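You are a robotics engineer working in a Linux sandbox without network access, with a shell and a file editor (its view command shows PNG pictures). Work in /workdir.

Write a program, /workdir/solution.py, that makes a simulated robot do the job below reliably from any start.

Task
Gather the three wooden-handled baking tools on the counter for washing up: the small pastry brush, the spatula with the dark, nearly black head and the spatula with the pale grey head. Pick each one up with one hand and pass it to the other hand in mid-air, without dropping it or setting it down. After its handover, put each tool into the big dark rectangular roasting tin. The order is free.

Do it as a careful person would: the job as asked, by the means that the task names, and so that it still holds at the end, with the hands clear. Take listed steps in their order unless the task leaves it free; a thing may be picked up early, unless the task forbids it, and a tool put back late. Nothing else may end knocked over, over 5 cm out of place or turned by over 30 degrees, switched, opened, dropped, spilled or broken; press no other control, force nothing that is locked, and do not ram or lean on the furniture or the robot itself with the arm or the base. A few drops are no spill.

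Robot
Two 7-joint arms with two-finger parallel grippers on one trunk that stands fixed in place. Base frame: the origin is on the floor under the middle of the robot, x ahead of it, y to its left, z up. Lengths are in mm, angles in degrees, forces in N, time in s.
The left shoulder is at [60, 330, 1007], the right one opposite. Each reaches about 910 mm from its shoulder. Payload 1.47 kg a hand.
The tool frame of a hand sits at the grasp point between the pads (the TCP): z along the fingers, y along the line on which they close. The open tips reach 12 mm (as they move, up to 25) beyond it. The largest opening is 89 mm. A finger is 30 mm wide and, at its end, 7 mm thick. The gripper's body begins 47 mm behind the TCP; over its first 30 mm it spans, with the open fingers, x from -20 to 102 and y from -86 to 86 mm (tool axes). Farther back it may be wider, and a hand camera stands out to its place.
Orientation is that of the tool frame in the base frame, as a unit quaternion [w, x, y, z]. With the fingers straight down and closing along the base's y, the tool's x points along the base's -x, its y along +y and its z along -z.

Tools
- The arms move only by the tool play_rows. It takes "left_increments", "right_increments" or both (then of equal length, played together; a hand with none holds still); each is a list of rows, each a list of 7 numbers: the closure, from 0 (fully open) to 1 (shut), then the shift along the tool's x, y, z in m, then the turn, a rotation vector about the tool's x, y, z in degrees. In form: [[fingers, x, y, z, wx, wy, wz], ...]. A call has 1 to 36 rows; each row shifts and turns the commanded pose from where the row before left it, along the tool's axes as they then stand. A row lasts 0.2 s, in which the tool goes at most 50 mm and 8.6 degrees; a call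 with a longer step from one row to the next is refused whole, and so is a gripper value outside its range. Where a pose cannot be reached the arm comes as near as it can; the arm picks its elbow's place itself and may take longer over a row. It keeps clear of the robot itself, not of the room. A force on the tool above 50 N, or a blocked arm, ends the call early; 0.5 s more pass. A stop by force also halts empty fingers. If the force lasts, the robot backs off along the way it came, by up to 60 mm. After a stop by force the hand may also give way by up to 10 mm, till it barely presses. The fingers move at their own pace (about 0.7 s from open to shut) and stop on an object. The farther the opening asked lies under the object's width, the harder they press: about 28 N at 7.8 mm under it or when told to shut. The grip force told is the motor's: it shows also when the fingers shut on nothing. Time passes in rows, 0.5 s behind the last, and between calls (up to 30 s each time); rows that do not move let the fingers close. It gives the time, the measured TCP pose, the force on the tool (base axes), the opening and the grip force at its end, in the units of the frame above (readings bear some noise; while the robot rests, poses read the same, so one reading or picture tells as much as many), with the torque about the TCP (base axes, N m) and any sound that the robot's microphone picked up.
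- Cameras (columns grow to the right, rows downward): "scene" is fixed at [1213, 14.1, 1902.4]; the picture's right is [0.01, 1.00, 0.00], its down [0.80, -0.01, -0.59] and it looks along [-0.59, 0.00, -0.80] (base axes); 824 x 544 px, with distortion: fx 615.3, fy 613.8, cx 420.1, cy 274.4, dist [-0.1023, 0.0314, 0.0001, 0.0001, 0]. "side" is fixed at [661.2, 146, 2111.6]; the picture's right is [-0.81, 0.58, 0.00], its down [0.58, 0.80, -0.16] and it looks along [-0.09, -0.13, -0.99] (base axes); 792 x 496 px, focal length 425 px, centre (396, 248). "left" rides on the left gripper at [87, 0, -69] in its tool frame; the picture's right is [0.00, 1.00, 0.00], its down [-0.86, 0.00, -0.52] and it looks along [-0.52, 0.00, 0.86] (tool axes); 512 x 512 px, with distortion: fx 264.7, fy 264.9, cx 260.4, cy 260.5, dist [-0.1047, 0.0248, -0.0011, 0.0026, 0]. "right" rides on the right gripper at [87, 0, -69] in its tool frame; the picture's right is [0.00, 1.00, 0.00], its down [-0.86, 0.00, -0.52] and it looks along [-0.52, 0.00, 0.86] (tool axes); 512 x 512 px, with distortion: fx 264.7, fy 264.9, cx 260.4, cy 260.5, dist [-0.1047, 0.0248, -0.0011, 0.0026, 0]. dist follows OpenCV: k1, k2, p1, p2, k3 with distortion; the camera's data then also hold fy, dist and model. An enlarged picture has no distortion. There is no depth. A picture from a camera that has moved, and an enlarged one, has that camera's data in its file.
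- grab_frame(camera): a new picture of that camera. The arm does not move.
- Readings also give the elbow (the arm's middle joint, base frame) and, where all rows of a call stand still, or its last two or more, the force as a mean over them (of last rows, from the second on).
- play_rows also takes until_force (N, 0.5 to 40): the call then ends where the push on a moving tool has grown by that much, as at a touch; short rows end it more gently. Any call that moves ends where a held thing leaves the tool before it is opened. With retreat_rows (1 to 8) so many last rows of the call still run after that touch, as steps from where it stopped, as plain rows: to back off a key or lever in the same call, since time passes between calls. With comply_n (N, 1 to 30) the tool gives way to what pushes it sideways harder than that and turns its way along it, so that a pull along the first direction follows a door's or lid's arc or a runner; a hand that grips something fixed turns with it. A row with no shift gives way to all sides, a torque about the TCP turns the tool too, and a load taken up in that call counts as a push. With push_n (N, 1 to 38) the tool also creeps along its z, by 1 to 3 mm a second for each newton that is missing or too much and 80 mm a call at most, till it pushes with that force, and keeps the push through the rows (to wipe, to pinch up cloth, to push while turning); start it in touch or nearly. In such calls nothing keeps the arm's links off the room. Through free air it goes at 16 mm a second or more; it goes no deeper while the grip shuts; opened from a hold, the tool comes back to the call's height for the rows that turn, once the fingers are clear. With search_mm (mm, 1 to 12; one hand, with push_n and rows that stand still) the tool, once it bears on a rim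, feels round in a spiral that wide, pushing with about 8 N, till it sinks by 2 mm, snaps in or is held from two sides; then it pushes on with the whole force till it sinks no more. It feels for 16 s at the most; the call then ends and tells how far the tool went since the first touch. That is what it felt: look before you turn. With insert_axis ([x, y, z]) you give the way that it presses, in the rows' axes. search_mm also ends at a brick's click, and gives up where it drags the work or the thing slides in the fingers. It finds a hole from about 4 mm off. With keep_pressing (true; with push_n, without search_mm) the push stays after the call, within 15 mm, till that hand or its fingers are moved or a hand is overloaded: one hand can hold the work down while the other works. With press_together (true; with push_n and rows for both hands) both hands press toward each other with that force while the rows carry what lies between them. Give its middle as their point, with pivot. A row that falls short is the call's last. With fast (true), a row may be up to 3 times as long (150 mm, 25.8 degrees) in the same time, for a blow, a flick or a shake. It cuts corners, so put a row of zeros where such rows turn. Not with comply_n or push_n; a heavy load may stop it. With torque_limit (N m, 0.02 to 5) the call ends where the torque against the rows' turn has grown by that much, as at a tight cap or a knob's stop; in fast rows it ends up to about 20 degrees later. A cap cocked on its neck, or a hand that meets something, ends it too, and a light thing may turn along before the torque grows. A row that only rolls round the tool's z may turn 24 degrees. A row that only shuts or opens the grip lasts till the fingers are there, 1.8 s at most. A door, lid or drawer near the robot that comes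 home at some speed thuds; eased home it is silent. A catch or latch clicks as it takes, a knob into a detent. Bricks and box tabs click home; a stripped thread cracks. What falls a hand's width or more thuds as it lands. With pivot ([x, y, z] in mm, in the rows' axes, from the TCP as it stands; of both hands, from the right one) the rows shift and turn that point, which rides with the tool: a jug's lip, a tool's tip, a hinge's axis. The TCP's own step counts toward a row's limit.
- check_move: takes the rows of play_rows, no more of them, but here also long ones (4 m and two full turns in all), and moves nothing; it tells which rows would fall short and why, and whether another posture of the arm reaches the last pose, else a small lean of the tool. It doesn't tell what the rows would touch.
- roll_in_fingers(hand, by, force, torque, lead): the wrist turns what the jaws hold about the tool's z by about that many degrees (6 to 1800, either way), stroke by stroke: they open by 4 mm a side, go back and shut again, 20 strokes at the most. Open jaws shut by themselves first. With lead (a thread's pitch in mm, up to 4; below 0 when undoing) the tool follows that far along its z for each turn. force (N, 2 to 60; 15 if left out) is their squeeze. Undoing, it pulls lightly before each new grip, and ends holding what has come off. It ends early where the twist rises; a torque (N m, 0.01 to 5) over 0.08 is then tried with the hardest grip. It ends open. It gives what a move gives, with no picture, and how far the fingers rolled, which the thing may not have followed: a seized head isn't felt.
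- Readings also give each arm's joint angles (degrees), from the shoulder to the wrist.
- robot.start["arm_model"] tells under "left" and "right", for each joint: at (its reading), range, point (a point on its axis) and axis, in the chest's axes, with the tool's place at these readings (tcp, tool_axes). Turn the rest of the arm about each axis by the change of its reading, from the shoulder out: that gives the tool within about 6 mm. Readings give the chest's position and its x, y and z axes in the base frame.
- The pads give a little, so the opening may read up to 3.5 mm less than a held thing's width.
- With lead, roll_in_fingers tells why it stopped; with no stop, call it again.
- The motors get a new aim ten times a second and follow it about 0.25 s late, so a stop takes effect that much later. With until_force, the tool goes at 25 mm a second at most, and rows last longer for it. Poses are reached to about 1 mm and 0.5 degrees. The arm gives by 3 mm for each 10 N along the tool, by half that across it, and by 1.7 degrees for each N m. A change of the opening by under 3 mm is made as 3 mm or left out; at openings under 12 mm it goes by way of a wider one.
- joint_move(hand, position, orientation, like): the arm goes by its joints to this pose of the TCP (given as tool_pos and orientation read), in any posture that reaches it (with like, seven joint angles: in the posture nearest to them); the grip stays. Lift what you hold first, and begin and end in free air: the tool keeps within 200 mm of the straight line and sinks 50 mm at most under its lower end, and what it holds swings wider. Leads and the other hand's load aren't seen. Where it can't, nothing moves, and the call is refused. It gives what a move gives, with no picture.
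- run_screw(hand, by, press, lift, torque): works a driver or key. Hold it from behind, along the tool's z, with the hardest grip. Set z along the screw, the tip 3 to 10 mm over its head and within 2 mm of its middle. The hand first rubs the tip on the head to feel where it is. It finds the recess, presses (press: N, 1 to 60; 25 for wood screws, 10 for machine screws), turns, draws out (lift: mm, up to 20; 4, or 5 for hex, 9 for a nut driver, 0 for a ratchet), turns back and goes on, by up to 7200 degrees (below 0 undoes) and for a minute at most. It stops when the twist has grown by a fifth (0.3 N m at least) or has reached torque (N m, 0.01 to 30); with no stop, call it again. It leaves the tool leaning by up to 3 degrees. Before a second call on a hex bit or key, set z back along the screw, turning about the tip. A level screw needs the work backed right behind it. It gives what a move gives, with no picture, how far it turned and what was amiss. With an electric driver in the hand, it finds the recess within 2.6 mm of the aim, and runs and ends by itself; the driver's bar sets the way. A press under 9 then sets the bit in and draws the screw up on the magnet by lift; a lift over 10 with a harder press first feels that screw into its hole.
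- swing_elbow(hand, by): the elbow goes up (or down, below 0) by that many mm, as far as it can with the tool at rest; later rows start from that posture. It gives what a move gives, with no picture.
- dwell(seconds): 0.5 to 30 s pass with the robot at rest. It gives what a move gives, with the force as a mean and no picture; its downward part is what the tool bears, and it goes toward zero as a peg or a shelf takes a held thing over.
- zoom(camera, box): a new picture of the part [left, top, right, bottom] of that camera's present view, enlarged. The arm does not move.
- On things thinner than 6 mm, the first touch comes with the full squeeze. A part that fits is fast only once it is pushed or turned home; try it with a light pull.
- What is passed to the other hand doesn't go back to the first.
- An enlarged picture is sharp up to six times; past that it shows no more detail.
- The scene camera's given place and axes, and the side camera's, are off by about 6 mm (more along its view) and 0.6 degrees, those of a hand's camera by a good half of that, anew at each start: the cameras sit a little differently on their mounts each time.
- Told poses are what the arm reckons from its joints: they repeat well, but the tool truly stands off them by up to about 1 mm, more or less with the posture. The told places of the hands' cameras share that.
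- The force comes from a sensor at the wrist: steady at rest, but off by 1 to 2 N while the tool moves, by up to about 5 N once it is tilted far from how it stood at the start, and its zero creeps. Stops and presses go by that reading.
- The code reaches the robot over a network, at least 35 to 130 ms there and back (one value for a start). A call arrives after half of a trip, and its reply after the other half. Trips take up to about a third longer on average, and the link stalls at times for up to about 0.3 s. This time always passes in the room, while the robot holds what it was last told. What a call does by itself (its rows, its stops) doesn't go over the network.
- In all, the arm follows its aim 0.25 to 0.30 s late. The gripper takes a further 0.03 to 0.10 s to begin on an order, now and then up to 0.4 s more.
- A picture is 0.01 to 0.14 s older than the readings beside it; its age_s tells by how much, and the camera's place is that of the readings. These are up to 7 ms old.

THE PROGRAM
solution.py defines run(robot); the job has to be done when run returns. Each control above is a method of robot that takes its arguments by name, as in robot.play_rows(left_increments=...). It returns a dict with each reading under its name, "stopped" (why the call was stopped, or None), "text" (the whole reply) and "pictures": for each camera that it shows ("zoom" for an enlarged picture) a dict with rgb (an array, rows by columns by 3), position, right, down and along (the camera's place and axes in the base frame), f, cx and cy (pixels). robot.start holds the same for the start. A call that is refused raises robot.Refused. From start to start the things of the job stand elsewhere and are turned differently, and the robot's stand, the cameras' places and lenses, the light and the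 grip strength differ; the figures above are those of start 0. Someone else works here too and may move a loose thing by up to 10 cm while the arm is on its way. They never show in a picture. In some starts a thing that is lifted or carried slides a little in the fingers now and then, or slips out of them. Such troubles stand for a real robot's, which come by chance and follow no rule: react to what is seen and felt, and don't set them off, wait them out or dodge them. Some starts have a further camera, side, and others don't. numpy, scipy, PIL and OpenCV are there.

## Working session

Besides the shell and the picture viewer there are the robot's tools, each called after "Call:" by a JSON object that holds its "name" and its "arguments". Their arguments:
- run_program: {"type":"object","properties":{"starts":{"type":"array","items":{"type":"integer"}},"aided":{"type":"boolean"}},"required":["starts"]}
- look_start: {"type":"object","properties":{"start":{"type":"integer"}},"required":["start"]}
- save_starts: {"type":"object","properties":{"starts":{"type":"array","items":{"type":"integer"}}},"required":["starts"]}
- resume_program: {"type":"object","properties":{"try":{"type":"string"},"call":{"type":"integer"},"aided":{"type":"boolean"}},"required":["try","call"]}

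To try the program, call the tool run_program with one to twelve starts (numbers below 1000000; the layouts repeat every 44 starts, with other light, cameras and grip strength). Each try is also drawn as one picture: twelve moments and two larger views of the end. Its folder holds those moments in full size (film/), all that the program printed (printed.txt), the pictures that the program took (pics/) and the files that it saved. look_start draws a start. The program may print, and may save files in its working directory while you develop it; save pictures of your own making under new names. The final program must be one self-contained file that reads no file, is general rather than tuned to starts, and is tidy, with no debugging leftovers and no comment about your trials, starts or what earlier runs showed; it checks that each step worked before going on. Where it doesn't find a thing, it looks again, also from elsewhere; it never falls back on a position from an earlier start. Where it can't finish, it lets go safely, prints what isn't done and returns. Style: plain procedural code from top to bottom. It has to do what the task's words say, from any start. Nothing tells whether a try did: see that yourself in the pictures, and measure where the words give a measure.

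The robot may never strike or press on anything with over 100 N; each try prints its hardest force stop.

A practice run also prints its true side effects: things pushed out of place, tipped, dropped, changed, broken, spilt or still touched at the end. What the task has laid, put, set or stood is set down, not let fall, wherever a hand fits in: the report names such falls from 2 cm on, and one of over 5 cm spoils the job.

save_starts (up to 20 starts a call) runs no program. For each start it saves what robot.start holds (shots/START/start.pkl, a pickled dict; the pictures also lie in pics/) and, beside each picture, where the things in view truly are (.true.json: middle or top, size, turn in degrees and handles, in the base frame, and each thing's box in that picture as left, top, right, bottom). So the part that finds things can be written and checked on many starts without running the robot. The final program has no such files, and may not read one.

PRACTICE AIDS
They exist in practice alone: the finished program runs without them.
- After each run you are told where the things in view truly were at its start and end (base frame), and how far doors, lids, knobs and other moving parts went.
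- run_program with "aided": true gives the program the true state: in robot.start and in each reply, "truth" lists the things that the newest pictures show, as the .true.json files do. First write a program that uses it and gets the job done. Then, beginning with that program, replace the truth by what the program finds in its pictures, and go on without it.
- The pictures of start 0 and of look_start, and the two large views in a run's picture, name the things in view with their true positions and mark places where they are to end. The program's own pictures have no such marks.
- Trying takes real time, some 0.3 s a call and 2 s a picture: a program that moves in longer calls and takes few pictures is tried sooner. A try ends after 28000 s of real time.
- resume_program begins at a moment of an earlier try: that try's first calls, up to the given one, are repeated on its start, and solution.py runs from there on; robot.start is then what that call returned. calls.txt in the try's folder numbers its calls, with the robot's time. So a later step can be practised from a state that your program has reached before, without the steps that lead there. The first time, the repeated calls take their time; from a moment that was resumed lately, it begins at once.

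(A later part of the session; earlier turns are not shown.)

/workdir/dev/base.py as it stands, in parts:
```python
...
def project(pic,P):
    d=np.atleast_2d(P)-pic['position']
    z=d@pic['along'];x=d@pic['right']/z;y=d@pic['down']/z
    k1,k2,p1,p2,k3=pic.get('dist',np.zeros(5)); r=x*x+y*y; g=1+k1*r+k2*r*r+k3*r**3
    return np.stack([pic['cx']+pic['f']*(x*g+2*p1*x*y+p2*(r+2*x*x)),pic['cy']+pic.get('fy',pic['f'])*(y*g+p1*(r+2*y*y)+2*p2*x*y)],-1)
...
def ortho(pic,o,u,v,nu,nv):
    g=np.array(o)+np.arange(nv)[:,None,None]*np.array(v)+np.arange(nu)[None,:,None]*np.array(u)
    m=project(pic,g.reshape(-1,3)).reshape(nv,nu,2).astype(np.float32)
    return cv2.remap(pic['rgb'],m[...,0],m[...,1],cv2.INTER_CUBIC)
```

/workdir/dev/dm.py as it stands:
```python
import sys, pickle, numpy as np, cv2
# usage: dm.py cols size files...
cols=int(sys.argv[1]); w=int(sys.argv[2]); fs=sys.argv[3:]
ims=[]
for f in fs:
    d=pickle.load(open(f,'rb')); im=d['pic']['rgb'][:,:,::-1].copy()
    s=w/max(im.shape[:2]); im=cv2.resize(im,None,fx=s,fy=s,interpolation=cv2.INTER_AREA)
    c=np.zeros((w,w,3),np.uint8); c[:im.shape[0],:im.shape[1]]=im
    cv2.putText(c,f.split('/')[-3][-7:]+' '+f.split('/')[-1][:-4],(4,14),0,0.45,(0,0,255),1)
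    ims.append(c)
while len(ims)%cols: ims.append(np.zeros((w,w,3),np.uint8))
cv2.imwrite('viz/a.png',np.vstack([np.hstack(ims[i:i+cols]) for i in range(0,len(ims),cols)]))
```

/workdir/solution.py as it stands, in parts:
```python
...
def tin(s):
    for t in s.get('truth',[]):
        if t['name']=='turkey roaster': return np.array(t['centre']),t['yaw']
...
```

View /workdir/viz/a.png

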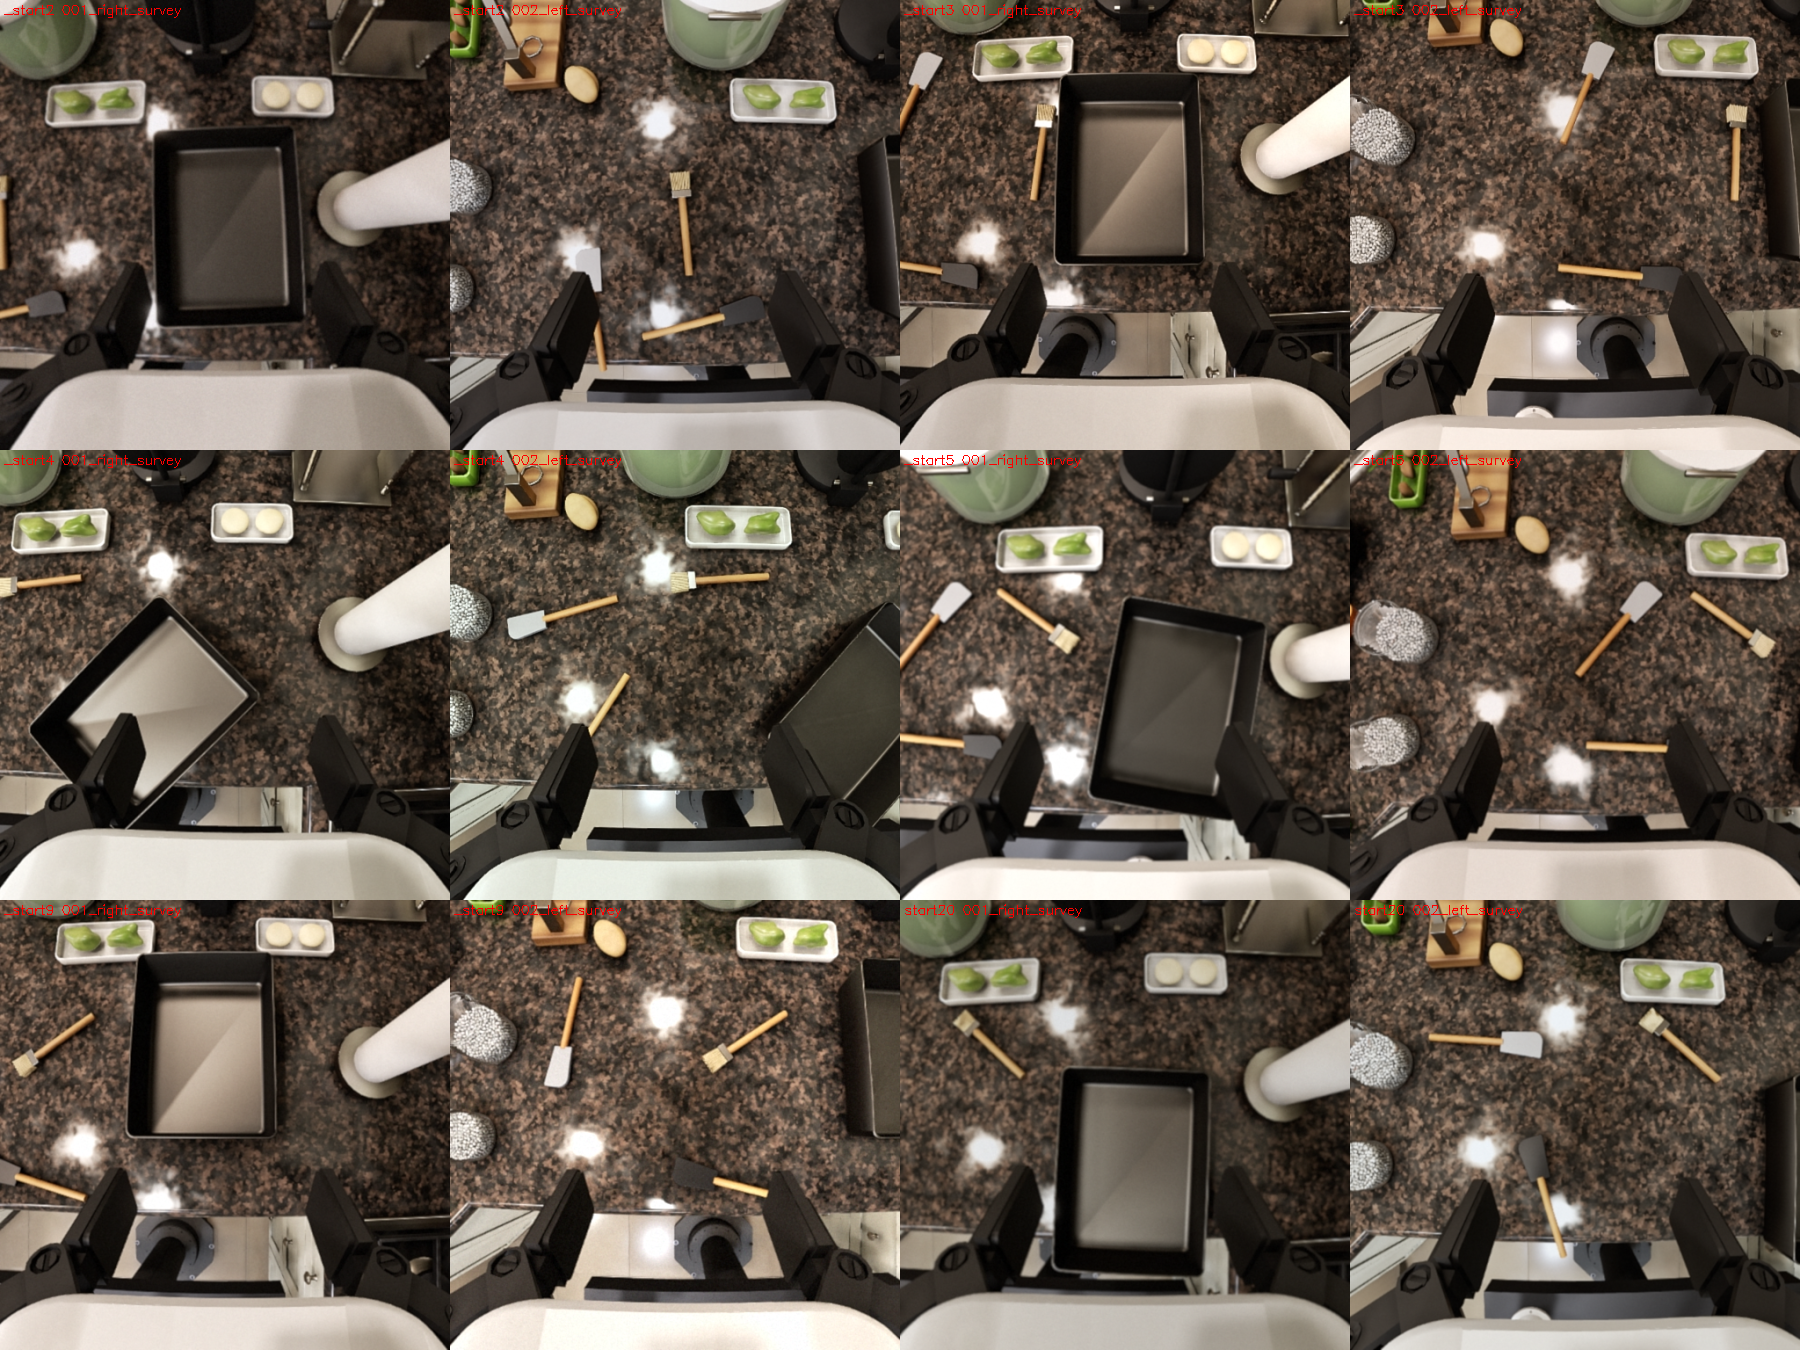

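```bash
cd /workdir && python3 dev/dm.py 5 360 $(ls runs/005_start22/data/* | sed -n '3,26p') runs/005_start22/data/*end*
```

```text
(no output)
```

View /workdir/viz/a.png

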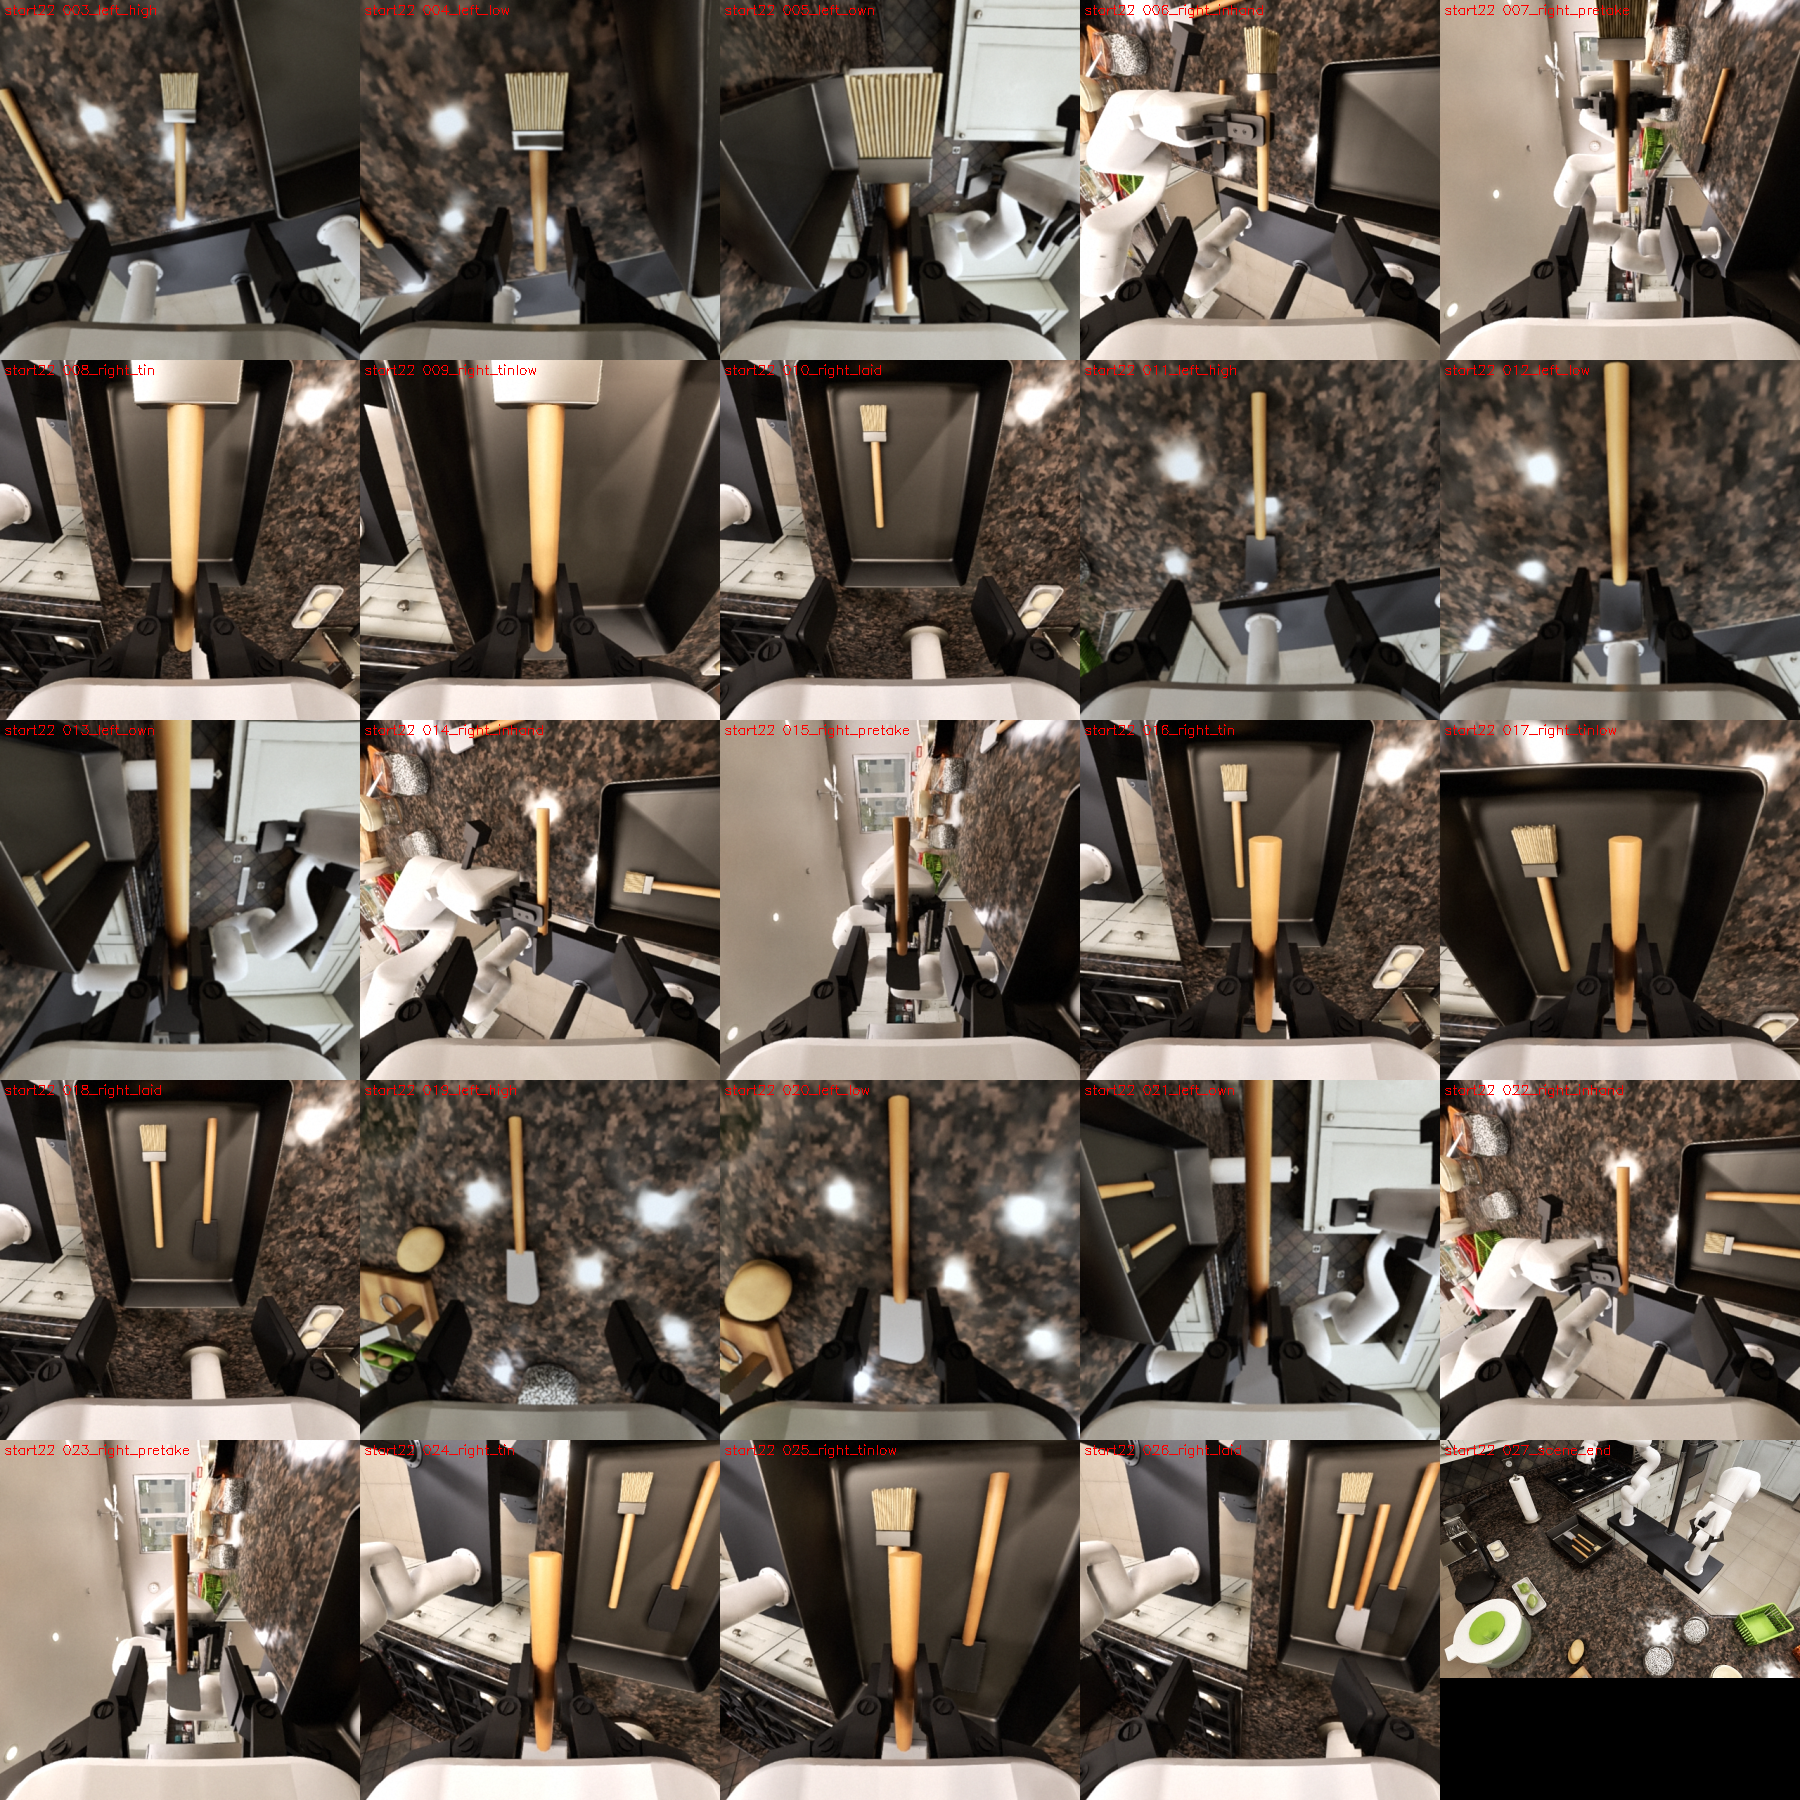

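```bash
cd /workdir && cat > dev/slips.py <<'EOF'
import re,glob,sys,numpy as np
for f in sorted(glob.glob(sys.argv[1]+'/printed.txt')):
    last={}; prev=''
    for line in open(f):
        m=re.search(r'(left|right) in hand: centre (\[.*?\]) yaw (\S+) tilt (\S+) z (.*)',line)
        if m:
            c=np.array(eval(m[2])); h=m[1]
            if h in last and np.abs(c-last[h]).max()>2.5: print(f[5:17],h,last[h],'->',c,'|',prev[:70].strip(), re.search(r' w \S+ \S+',prev)[0])
            last[h]=c
        elif re.match(r'\s+\d+\.\d ',line):
            prev=line
            if 'opening' in line: last.pop(line.split()[1],None)
EOF
python3 dev/slips.py 'runs/005*'; grep -h "heard" runs/005*/printed.txt | grep -v opening | cut -c1-200 | head
```

```text
005_start30/ right [-51.  -0.  10.] -> [-51.  -0.   6.] | 219.5 right slide      [677.3, -369.7, 962.7] to [677.0, -369.0, 96  w 13.3 26.0
005_start9/p right [-39.   2.  11.] -> [-39.   1.   5.] | 204.5 right slide      [768.7, -279.8, 968.2] to [770.0, -280.0, 96  w 13.2 27.7
   277.7 right travel     [379.8, -389.9, 1255.5] to [380.0, -390.0, 1255.0] F [0.0, 0.0, 0.2] w 35.9 0.0 q [-15, -43, 0, 116, 8, 79, -15]  ['heard:thud, thud, thud']
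```

```bash
cd /workdir && cat > dev/data.py <<'EOF'
import glob,pickle,numpy as np,sys
sys.path.insert(0,'/workdir/dev')
def load(pattern):
    for f in sorted(glob.glob(pattern)):
        d=pickle.load(open(f,'rb')); d['file']=f; yield d
def true_tools(d):
    out=[]
    for t in d['truth']:
        if t['name'] in('spatula','pastry brush'):
            L,H=(143,57) if t['name']=='pastry brush' else (160,80)
            a=np.radians(t['yaw']); u=np.array([np.cos(a),np.sin(a),0]); c=np.array(t['centre'])
            out.append(dict(name=t['name'],butt=c-(L+H)/2*u,neck=c+(L-(L+H)/2)*u,c=c,u=u,t=t))
    return out
def true_tin(d):
    for t in d['truth']:
        if t['name']=='turkey roaster': return np.array([*t['centre'][:2],np.radians(t['yaw'])])
EOF
cat > dev/col.py <<'EOF'
from data import *
from base import project
import cv2
for d in load('runs/005_*/data/00[12]_*'):
    p=d['pic']; im=p['rgb'].astype(float)
    white=np.median(im[480:505,180:330].reshape(-1,3),axis=0)
    gran=np.median(im[100:300,30:480].reshape(-1,3),axis=0)
    s=''
    for t in true_tools(d):
        uv=project(p,np.linspace(t['butt'],t['neck'],12)[1:-1]).round().astype(int)
        ok=(uv>=0).all(1)&(uv[:,0]<512)&(uv[:,1]<300)
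        if ok.sum()>6: s+=f" {t['name'][:2]} {np.median(im[uv[ok,1],uv[ok,0]],axis=0).astype(int)}"
    print(d['file'][9:17],d['camera'][0],'white',white.astype(int),'gran',gran.astype(int),s)
print({k:(v if k!='rgb' else 0) for k,v in p.items()})
EOF
python3 dev/col.py
```

```text
start14/ r white [226 219 211] gran [79 65 53]  pa [169 120  73]
start14/ l white [201 193 184] gran [70 56 45]  pa [187 148  89] sp [124  87  50]
start2/d r white [209 198 192] gran [68 57 49] 
start2/d l white [201 194 190] gran [78 64 55]  pa [204 162 108]
start20/ r white [196 191 183] gran [73 61 50]  pa [204 173 124]
start20/ l white [213 209 203] gran [82 69 58]  pa [211 179 125] sp [225 189 131]
start21/ r white [187 168 156] gran [75 58 48]  pa [162 107  63]
start21/ l white [187 174 162] gran [79 63 52]  pa [218 169 107]
start22/ r white [242 229 219] gran [88 71 58] 
start22/ l white [215 215 213] gran [79 68 58]  sp [203 166 105] sp [210 178 124]
start25/ r white [212 202 192] gran [80 64 51]  pa [227 187 132]
start25/ l white [206 207 197] gran [88 75 62]  pa [203 173 120] sp [224 181 118]
start28/ r white [227 222 219] gran [79 66 58]  sp [227 194 139]
start28/ l white [207 193 179] gran [77 62 51]  sp [237 196 131]
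start3/d r white [216 204 193] gran [79 63 51]  pa [199 150  92] sp [139  83  41]
start3/d l white [243 230 220] gran [81 65 53]  pa [184 133  81] sp [194 138  81]
start30/ r white [219 221 218] gran [72 64 55]  pa [221 192 141] sp [144 105  58]
start30/ l white [231 216 205] gran [82 64 52]  pa [224 181 124] sp [237 195 134] sp [211 150  86]
start4/d r white [231 227 218] gran [81 68 56]  pa [168 120  75]
start4/d l white [215 217 205] gran [78 68 55]  pa [193 148  87] sp [236 202 144]
start5/d r white [255 251 244] gran [82 72 61]  pa [253 216 159] sp [90 52 24]
start5/d l white [199 186 174] gran [83 67 55]  pa [224 185 132] sp [207 149  84]
start9/d r white [236 226 218] gran [85 69 58]  pa [92 56 28]
start9/d l white [254 251 240] gran [96 79 66]  pa [247 196 122] sp [237 178 107]
{'position': array([ 572.3,  200.8, 1370.6]), 'right': array([ 4.2e-03, -1.0e+00, -3.0e-04]), 'down': array([-0.9979, -0.0042, -0.064 ]), 'along': array([ 6.400e-02,  6.000e-04, -9.979e-01]), 'f': 264.7, 'cx': 260.4, 'cy': 260.5, 'fy': 264.9, 'dist': array([-0.1047,  0.0248, -0.0011,  0.0026,  0.    ]), 'model': 'radial', 'age_s': 0.047, 'rgb': 0}
```

```bash
cd /workdir && cat > dev/crops.py <<'EOF'
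from data import *
from base import project, ortho
import cv2
ims=[]
for d in load(sys.argv[1]):
    for t in true_tools(d):
        uv=project(d['pic'],np.array([t['butt'],t['neck']+60*t['u']]))
        if (uv>0).all() and (uv<[512,420]).all() and t['c'][2]<940:
            u=t['u']; v=np.array([u[1],-u[0],0]); s=1/1.2
            ims.append(ortho(d['pic'],t['neck']-260*u-50*v,u*s,v*s,int(370/s),int(100/s))[:,:,::-1])
ims=ims[:48]
while len(ims)%4: ims.append(ims[0]*0)
cv2.imwrite('viz/a.png',np.vstack([np.hstack(ims[i:i+4]) for i in range(0,len(ims),4)]))
EOF
python3 dev/crops.py 'runs/005_*/data/*high*'
```

```text
(no output)
```

View /workdir/viz/a.png

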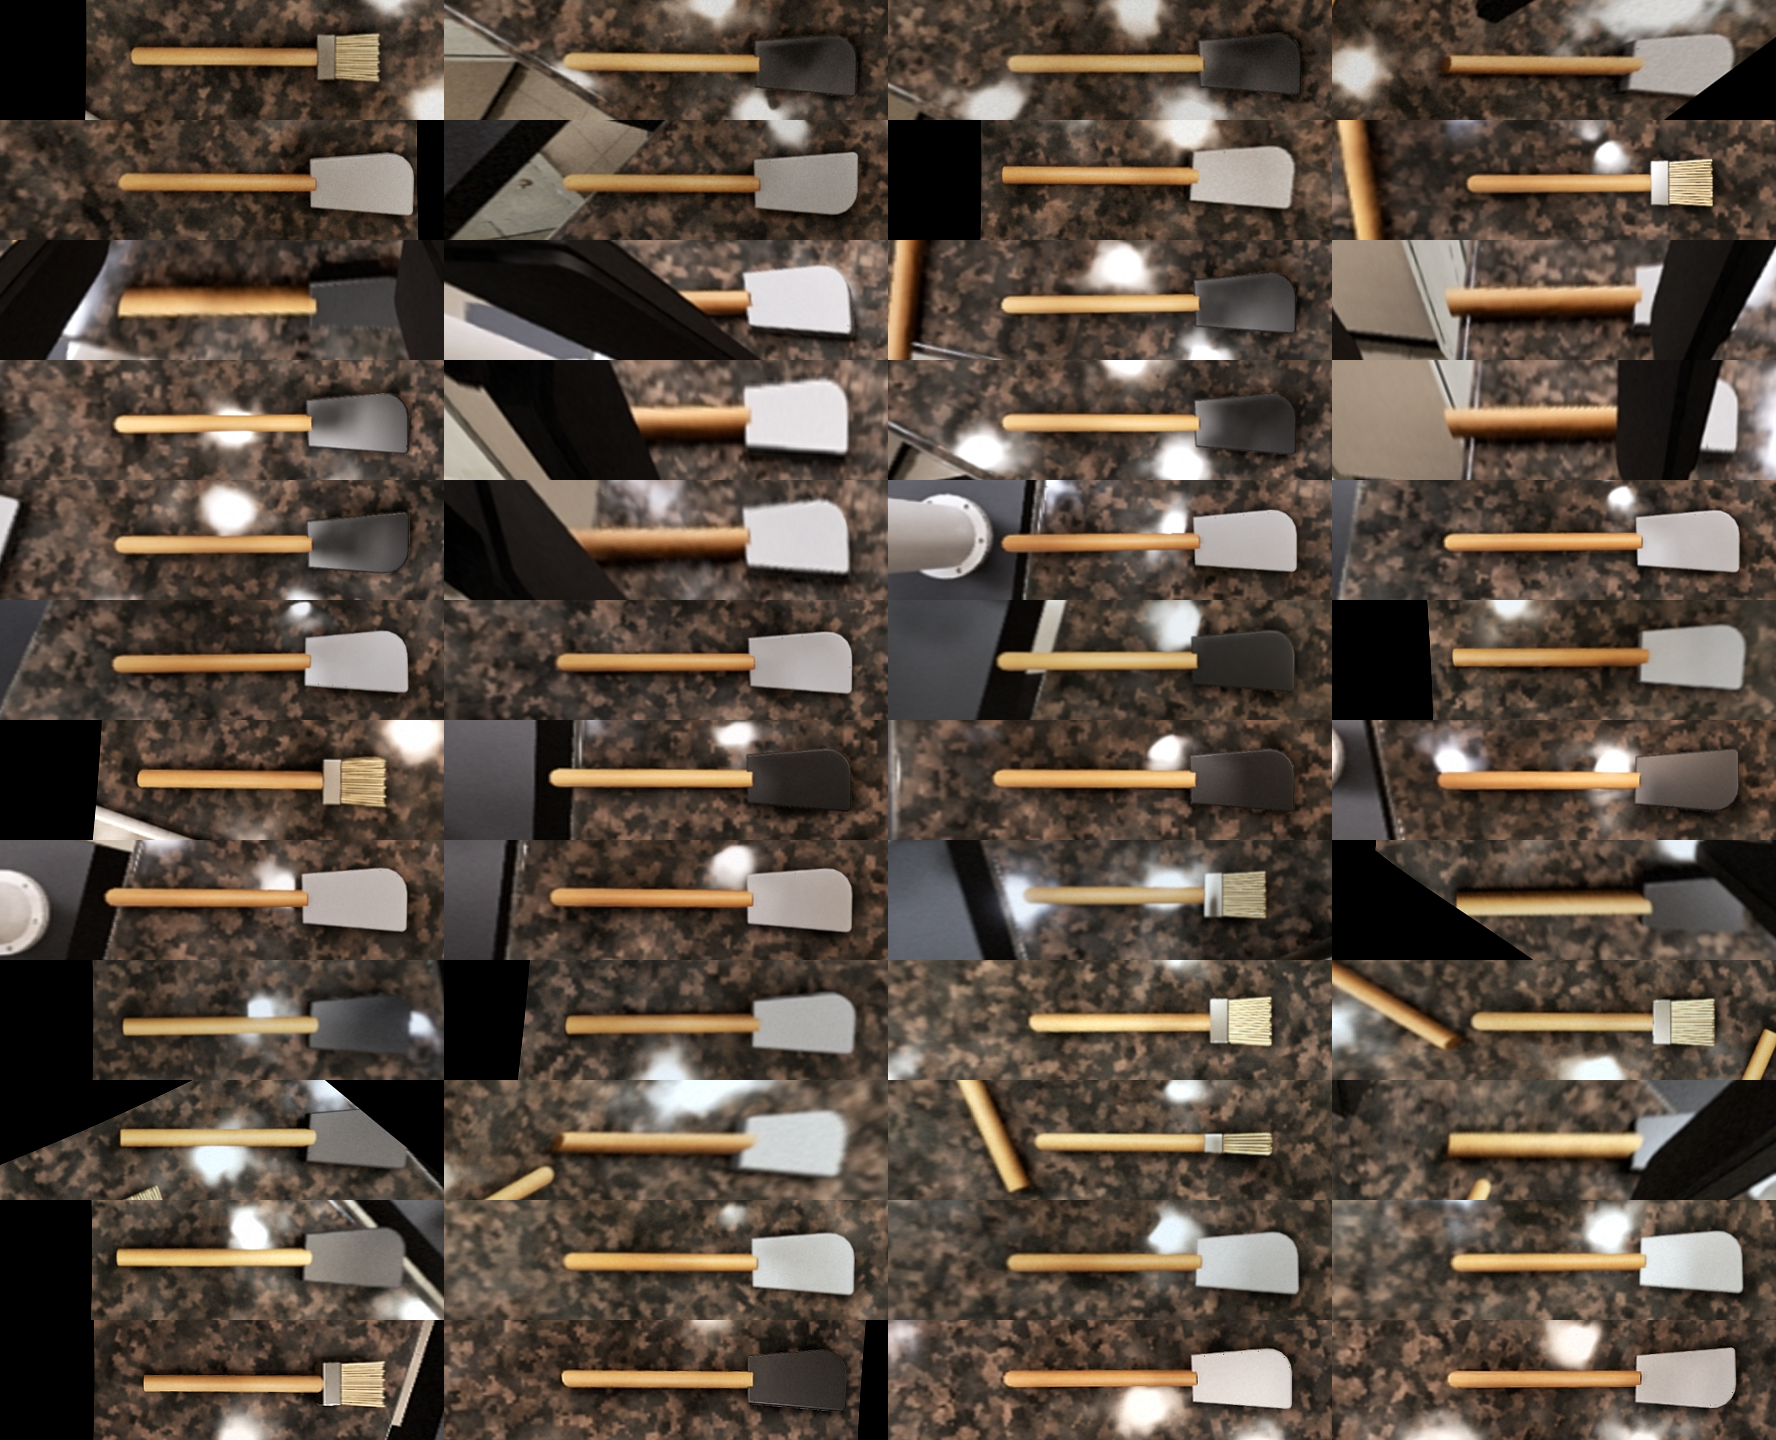

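```bash
cd /workdir && cat > dev/tincrop.py <<'EOF'
from data import *
from base import project, ortho
import cv2
ims=[]
for s in (14,3,9,4):
  d=next(load(f'runs/005_start{s}/data/001*'))
  t=true_tin(d); u=np.array([np.cos(t[2]),np.sin(t[2]),0]); v=np.array([u[1],-u[0],0])
  for z in (995,919):
    im=ortho(d['pic'],np.r_[t[:2],z]-220*u-170*v,u,v,440,340)[:,:,::-1].copy()
    im=(255*(im/255.)**0.6).astype(np.uint8)
    for k in range(0,340,10):
        for y in (45,295): im[y,50+k]=(0,0,255)
    for k in range(0,250,10):
        for x in (50,390): im[45+k,x]=(0,0,255)
    ims.append(im)
cv2.imwrite('viz/a.png',np.vstack([np.hstack(ims[i:i+4]) for i in range(0,len(ims),4)]))
print([t for t in d['truth'] if 'roaster' in t['name']])
EOF
python3 dev/tincrop.py
```

```text
[{'name': 'turkey roaster', 'centre': [530.0, -148.0, 955.0], 'size': [340.0, 250.0, 80.0], 'yaw': 135.0, 'tilt': 0, 'foot_top_z': [915.0, 995.0]}]
```

View /workdir/viz/a.png

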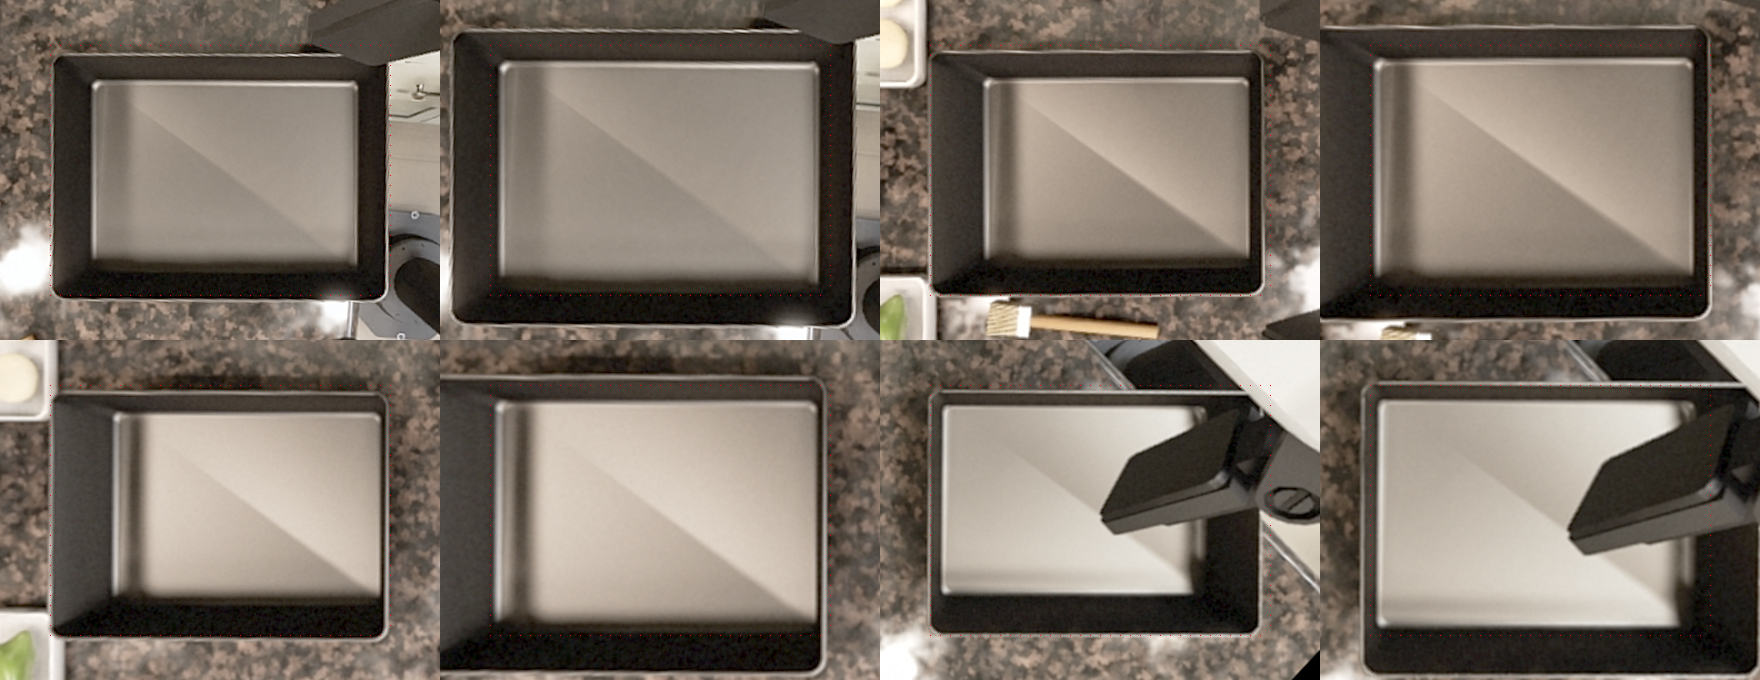

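```bash
cd /workdir && cat > dev/common.py <<'EOF'
"""Pass three baking tools from hand to hand and lay them in the roasting tin. Lengths are in mm."""
import itertools
import warnings
from types import SimpleNamespace

import cv2
import numpy as np
from scipy.spatial import cKDTree
from scipy.spatial.transform import Rotation

HANDLE = {"brush": 143, "spatula": 162}
HEAD = {"brush": 57, "spatula": 78}
HEAD_HALF_WIDTH = {"brush": 20, "spatula": 27}
HANDLE_RADIUS = 7
TIN_HALF = np.array([169.0, 124.0])
TIN_HEIGHT = 80
TIN_WALL = 4

FULL_OPENING = 88.8
FINGERTIP = 25
UP = np.array([0.0, 0.0, 1.0])
AHEAD = np.array([1.0, 0.0, 0.0])
LEFTWARD = np.array([0.0, 1.0, 0.0])
SIDE = {"left": 1, "right": -1}
OTHER = {"left": "right", "right": "left"}


def unit(v):
    return v / np.linalg.norm(v, axis=-1, keepdims=True)


def frame(x, z):
    z = unit(np.asarray(z, float))
    x = unit(x - z * np.dot(x, z))
    return np.column_stack([x, np.cross(z, x), z])


def heading(angle):
    return np.array([np.cos(angle), np.sin(angle), 0.0])


def pose(rig, hand):
    w, x, y, z = rig.now[hand + "_orientation"]
    return np.array(rig.now[hand + "_tool_pos"], float), Rotation.from_quat([x, y, z, w]).as_matrix()


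def tool_outline(tool):
    head, half_width = HEAD[tool["kind"]], HEAD_HALF_WIDTH[tool["kind"]]
    along = unit(tool["neck"] - tool["butt"])
    across = unit(np.cross(UP, along))
    handle = np.linspace(tool["butt"], tool["neck"], 12)
    blade = np.linspace(tool["neck"], tool["neck"] + head * along, 7)
    strips = ((handle, HANDLE_RADIUS), (blade, half_width), (blade, half_width / 3))
    return np.vstack([line + side * width * across for line, width in strips for side in (1, -1)])


EOF
cat > dev/vision.py <<'EOF'
def project(picture, points):
    """Pixels of points in the base frame; far outside the picture for points behind the camera."""
    rays = points - picture["position"]
    depth = np.maximum(rays @ picture["along"], 1.0)
    x = np.clip(rays @ picture["right"] / depth, -3, 3)
    y = np.clip(rays @ picture["down"] / depth, -3, 3)
    k1, k2, p1, p2, k3 = picture.get("dist", np.zeros(5))
    r = x * x + y * y
    gain = 1 + r * (k1 + r * (k2 + r * k3))
    column = picture["cx"] + picture["f"] * (x * gain + 2 * p1 * x * y + p2 * (r + 2 * x * x))
    row = picture["cy"] + picture.get("fy", picture["f"]) * (y * gain + 2 * p2 * x * y + p1 * (r + 2 * y * y))
    return np.stack([column, row], axis=-1).astype(np.float32)


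def blot_out(picture, points, margin):
    """Mark the part of the picture that these points cover as unknown."""
    hull = cv2.convexHull(np.round(project(picture, points)).astype(np.int32))
    mask = np.zeros(picture["rgb"].shape[:2], np.uint8)
    cv2.fillConvexPoly(mask, hull, 1)
    cv2.polylines(mask, [hull], True, 1, 2 * margin)
    picture["layers"][mask > 0] = np.nan


def look(rig, camera):
    """A new picture with two layers, wood colour and log brightness, unknown where the hands hide the room."""
    picture = dict(rig.robot.grab_frame(camera=camera)["pictures"][camera])
    rgb = cv2.GaussianBlur(picture["rgb"].astype(np.float32), (0, 0), 0.7)
    picture["layers"] = np.dstack([rgb[..., 0] - rgb[..., 2], np.log(rgb.mean(axis=2) + 12)])
    for hand in SIDE:
        at, axes = pose(rig, hand)
        y = rig.now[hand + "_gripper_width"] / 2
        tip = np.interp(2 * y, [31, 62, FULL_OPENING], [FINGERTIP, 21, 12])
        parts = [[(15, y, tip), (15, y + 8, tip), (15, y, tip - 52), (15, y + 22, tip - 52)],
                 [(13, y, tip - 45), (13, y + 45, tip - 55), (13, 0, -50), (13, 80, -50)]]
        for part, side in itertools.product(parts, (1, -1)):
            corners = np.vstack([np.multiply(part, (front, side, 1)) for front in (1, -1)])
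            if camera == hand or (at - picture["position"]) @ picture["along"] > 100:
                blot_out(picture, at + corners @ axes.T, 5)
        if camera == hand:
            body_top = project(picture, at + axes @ [20, 0, -43])[1]
            picture["layers"][int(body_top):] = np.nan
    return picture


def grid(origin, axes, xs, ys):
    return origin + xs[:, None, None] * axes[:, 0] + ys[None, :, None] * axes[:, 1]


def sample(picture, points):
    """The wood colour and the log brightness at a grid of points."""
    layers = cv2.remap(picture["layers"], project(picture, points), None, cv2.INTER_LINEAR, borderValue=(np.nan, np.nan))
    return layers[..., 0], layers[..., 1]


def blur(image, sigma):
    known = np.isfinite(image).astype(np.float32)
    weight = cv2.GaussianBlur(known, (0, 0), sigma)
    return np.where(known > 0, cv2.GaussianBlur(np.nan_to_num(image), (0, 0), sigma) / np.maximum(weight, 1e-3), np.nan)


def speckle(brightness, step):
    """The brightness pattern on the scale of the stone's grains."""
    return blur(brightness, 1.5 / step) - blur(brightness, 4 / step)


def counter_height(first, second):
    """The level plane on which two pictures, taken from different places above it, agree best."""
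    middle = (first["position"] + second["position"]) / 2
    span = np.arange(-240, 241, 3.0)

    def agreement(height):
        points = grid(np.r_[middle[:2], height], np.eye(3), span, span)
        a, b = (np.clip(speckle(sample(picture, points)[1], 2), -0.1, 0.1) for picture in (first, second))
        return np.nansum(a * b) / np.sqrt(np.nansum(a * a) * np.nansum(b * b) + 1e-9)

    rough = max(middle[2] - np.arange(250, 700, 6), key=agreement)
    height = max(rough + np.arange(-6, 7), key=agreement)
    return height, agreement(height)


def bar_contrast(picture, centre, axes, stations):
    """At each station along a line: how much more wood-coloured it is than its flanks, and where its middle lies."""
    offsets = np.arange(-20, 21.0)
    wood = sample(picture, grid(centre, axes, stations, offsets))[0]
    flanks = np.fmax(wood[:, 2:8].mean(axis=1), wood[:, -8:-2].mean(axis=1))
    contrast = wood[:, 16:25].mean(axis=1) - np.maximum(flanks, 10)
    core = wood[:, 8:-8]
    weight = np.clip(core - (core.max(axis=1) + flanks)[:, None] / 2, 0, 10)
    return contrast, weight @ offsets[8:-8] / (weight.sum(axis=1) + 1e-6)


def head_evidence(picture, kind, neck, axes):
    """From -1 to 1: whether such a head lies beyond the neck. 0 where the place is hidden."""
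    xs, ys = np.arange(-10, 96, 1.5), np.arange(-45, 46, 1.5)
    wood, brightness = sample(picture, grid(neck, axes, xs, ys))
    x, y = np.meshgrid(xs, ys, indexing="ij")
    if kind == "brush":
        row = (x > 24) & (x < 50)
        parts = [wood[row & (abs(y) < 12)], wood[row & (y > 28)], wood[row & (y < -28)]]
    else:
        grain = np.abs(speckle(brightness, 1.5))
        row = (x > 10) & (x < 66)
        parts = [grain[row & (abs(y) < 13)], grain[row & (abs(y - 26) < 7)], grain[row & (abs(y + 26) < 7)]]
    if np.isfinite(parts[0]).mean() < 0.5:
        return 0.0
    inside, *flanks = (np.nanmean(part) for part in parts)
    if kind == "brush":
        evidence = (inside - max(np.nanmax(flanks), 15) - 16) / 16
    else:
        evidence = np.log(np.nanmin(flanks) / inside / 1.6) / 0.5
    return float(np.clip(np.nan_to_num(evidence), -1, 1))


def trace_tool(picture, centre, axes):
    """Fit a handle to the wood-coloured bar through this point; one reading for each kind of tool and each head end."""
    stations = np.arange(-170, 171.0)
    near = abs(stations) < 50
    span = near
    for _ in range(3):
        contrast, middle = bar_contrast(picture, centre, axes, stations)
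        level = np.nanpercentile(contrast[near], 70)
        wooden = span & (contrast > level / 2) & np.isfinite(middle)
        if wooden.sum() < 30:
            return []
        slope, shift = np.polyfit(stations[wooden], middle[wooden], 1)
        centre, axes = centre + shift * axes[:, 1], frame(axes @ [1, slope, 0], axes[:, 2])
        votes = np.nan_to_num(np.clip(contrast / level - 0.35, -0.35, 0.35) / 0.35)
        sums = {kind: np.convolve(votes, np.ones(length), "same") for kind, length in HANDLE.items()}
        span = abs(stations - stations[np.argmax(sums["brush"])]) < HANDLE["brush"] / 2 - 6
    readings = []
    for kind, sign in itertools.product(HANDLE, (1, -1)):
        length, along = HANDLE[kind], sign * axes[:, 0]
        best = np.argmax(np.where(abs(stations) < length / 2, sums[kind], -np.inf))
        neck = centre + stations[best] * axes[:, 0] + along * length / 2
        head = head_evidence(picture, kind, neck, frame(along, axes[:, 2]))
        readings.append({"kind": kind, "neck": neck, "butt": neck - length * along, "head": head, "cover": sums[kind][best] / length,
                         "score": sums[kind][best] / 25 - length / 60 + head, "level": level})
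    return sorted(readings, key=lambda reading: -reading["score"])


def find_bars(picture, origin, axes, reach):
    """All wood-coloured bars of a handle's width on a plane, each as its readings by trace_tool."""
    step = 2.5
    span = np.arange(-reach, reach + 1, step)
    points = grid(origin, axes, span, span)
    wood = sample(picture, points)[0]
    wood = np.where(np.isfinite(wood), np.clip(wood, 20, 90), 40).astype(np.float32)
    x, y = np.mgrid[-22:23, -22:23] * step
    angles = np.radians(np.arange(0, 180, 5))
    responses = []
    for angle in angles:
        along, across = x * np.cos(angle) + y * np.sin(angle), y * np.cos(angle) - x * np.sin(angle)
        strips = [((abs(along) < 52) & (abs(across - offset) < 4)).astype(np.float32) for offset in (0, 15, -15)]
        middle, one_side, other_side = (cv2.filter2D(wood, -1, strip / strip.sum()) for strip in strips)
        responses.append(middle - np.maximum(one_side, other_side))
    strength, direction = np.max(responses, axis=0), np.argmax(responses, axis=0)
    bars = []
    while strength.max() > 16 and len(bars) < 10:
        peak = np.unravel_index(np.argmax(strength), strength.shape)
        along = axes @ heading(angles[direction[peak]])
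        readings = trace_tool(picture, points[peak], frame(along, axes[:, 2]))
        for r in readings: r['peak'] = strength[peak]
        offsets = points - points[peak]
        strength[(abs(offsets @ along) < 60) & (abs(offsets @ np.cross(axes[:, 2], along)) < 12)] = 0
        if readings:
            along = unit(readings[0]["neck"] - readings[0]["butt"])
            offsets = points - (readings[0]["neck"] + readings[0]["butt"]) / 2
            strength[(abs(offsets @ along) < 125) & (abs(offsets @ np.cross(axes[:, 2], along)) < 12)] = 0
            bars.append(readings)
    return bars


EOF
cat > dev/vt.py <<'EOF'
from data import *
import time
exec(open('/workdir/dev/common.py').read()+open('/workdir/dev/vision.py').read())
warnings.simplefilter('ignore')
def relook(d):
    rig=SimpleNamespace(now=d['now'],robot=SimpleNamespace(grab_frame=lambda camera:{'pictures':{camera:d['pic']}}))
    return rig,look(rig,d['camera'])
def mont(ims,cols,name='viz/a.png'):
    ims=list(ims)
    while len(ims)%cols: ims.append(ims[0]*0)
    cv2.imwrite(name,np.vstack([np.hstack(ims[i:i+cols]) for i in range(0,len(ims),cols)]))
def draw(p,tools=(),size=400,label='',tin=None,z=995):
    im=p['rgb'][:,:,::-1].copy(); bad=~np.isfinite(p['layers'][...,0]); im[bad]=im[bad]*0.7+np.array([70,0,0])
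    for t in tools:
        a,b=project(p,np.array([t['butt'],t['neck']])).round().astype(int)
        cv2.line(im,tuple(a.tolist()),tuple(b.tolist()),(0,255,0) if t['kind']=='brush' else (255,255,0),1); cv2.circle(im,tuple(b.tolist()),5,(0,0,255),1)
    if tin is not None:
        c=np.array([[1,1],[1,-1],[-1,-1],[-1,1],[1,1]])*TIN_HALF; P=np.vstack([np.linspace(a,b,20) for a,b in zip(c,c[1:])])
        P=np.r_[tin[:2],z]+P[:,:1]*heading(tin[2])+P[:,1:]*heading(tin[2]+np.pi/2)
        for q in project(p,P).round().astype(int): cv2.circle(im,tuple(q.tolist()),2,(0,0,255),-1)
    s=size/max(im.shape[:2]); im=cv2.resize(im,None,fx=s,fy=s,interpolation=cv2.INTER_AREA)
    c=np.zeros((size,size,3),np.uint8); c[:im.shape[0],:im.shape[1]]=im
    cv2.putText(c,label,(4,14),0,0.45,(0,255,255),1)
    return c
def short(d): return d['file'].split('/')[-3][-7:]+' '+d['file'].split('/')[-1][:-4]
EOF
cat > dev/t1.py <<'EOF'
from vt import *
ims=[]
for pat in ['005_start2/data/00[1-4]*','005_start2/data/00[68]*','005_start9/data/00[1-4]*','005_start9/data/00[68]*']:
  for d in load('runs/'+pat):
    rig,p=relook(d); t0=time.time()
    bars=find_bars(p,np.r_[p['position'][:2],922],np.eye(3),450)
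    print(short(d),round(time.time()-t0,2),[(b[0]['kind'],round(b[0]['head'],1),round(b[0]['cover'],2),round(b[0]['peak'])) for b in bars])
    ims.append(draw(p,[b[0] for b in bars],450,short(d)))
mont(ims,4)
EOF
python3 dev/t1.py
```

```text
_start2 001_right_survey 0.79 [('spatula', 1.0, np.float64(0.41), 43), ('brush', -1.0, np.float64(0.48), 17), ('brush', 0.0, np.float64(0.38), 17)]
_start2 002_left_survey 0.87 [('spatula', 1.0, np.float64(1.0), 67), ('brush', 1.0, np.float64(1.0), 65), ('spatula', 1.0, np.float64(0.46), 50), ('brush', -1.0, np.float64(-0.22), 22), ('brush', -1.0, np.float64(-0.11), 20), ('brush', 0.9, np.float64(0.87), 20), ('brush', 0.0, np.float64(0.44), 19), ('brush', 1.0, np.float64(0.9), 19), ('brush', -1.0, np.float64(-0.07), 18), ('brush', -0.7, np.float64(-0.33), 16)]
_start2 003_left_high 0.76 [('brush', 1.0, np.float64(1.0), 65), ('spatula', 1.0, np.float64(1.0), 60), ('spatula', -0.3, np.float64(0.87), 21), ('spatula', -0.3, np.float64(0.84), 18), ('brush', 0.2, np.float64(0.19), 17)]
_start2 004_left_low 0.72 [('brush', 1.0, np.float64(1.0), 67), ('brush', 0.0, np.float64(0.36), 25)]
_start2 006_right_inhand 0.79 [('spatula', 1.0, np.float64(0.92), 65), ('spatula', 0.0, np.float64(1.0), 27), ('spatula', 1.0, np.float64(0.86), 20), ('spatula', 0.1, np.float64(0.61), 20), ('spatula', 0.3, np.float64(0.85), 16)]
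_start2 008_right_tin 0.78 [('spatula', 1.0, np.float64(0.62), 23)]
_start9 001_right_survey 0.81 [('spatula', 0.0, np.float64(0.99), 61), ('brush', 1.0, np.float64(1.0), 57)]
_start9 002_left_survey 0.91 [('brush', 1.0, np.float64(1.0), 59), ('spatula', 1.0, np.float64(0.99), 58), ('spatula', 1.0, np.float64(0.62), 53), ('brush', -0.3, np.float64(-0.12), 27), ('spatula', -0.3, np.float64(0.46), 25), ('spatula', 0.5, np.float64(0.79), 24), ('spatula', 1.0, np.float64(0.95), 19), ('spatula', 1.0, np.float64(0.94), 18), ('brush', 0.1, np.float64(0.1), 17)]
_start9 003_left_high 0.86 [('brush', 1.0, np.float64(1.0), 61), ('brush', 0.0, np.float64(0.51), 39), ('brush', 0.0, np.float64(0.44), 39), ('spatula', 0.5, np.float64(0.8), 21), ('brush', 0.0, np.float64(0.12), 17)]
_start9 004_left_low 0.79 [('spatula', 0.8, np.float64(0.92), 65), ('spatula', 1.0, np.float64(0.86), 21), ('spatula', 1.0, np.float64(0.81), 19)]
_start9 006_right_inhand 0.81 [('spatula', 0.1, np.float64(0.55), 63), ('brush', 1.0, np.float64(0.93), 20), ('brush', -1.0, np.float64(0.54), 20)]
_start9 008_right_tin 0.8 [('brush', 0.0, np.float64(0.95), 57), ('spatula', 1.0, np.float64(0.75), 36)]
```

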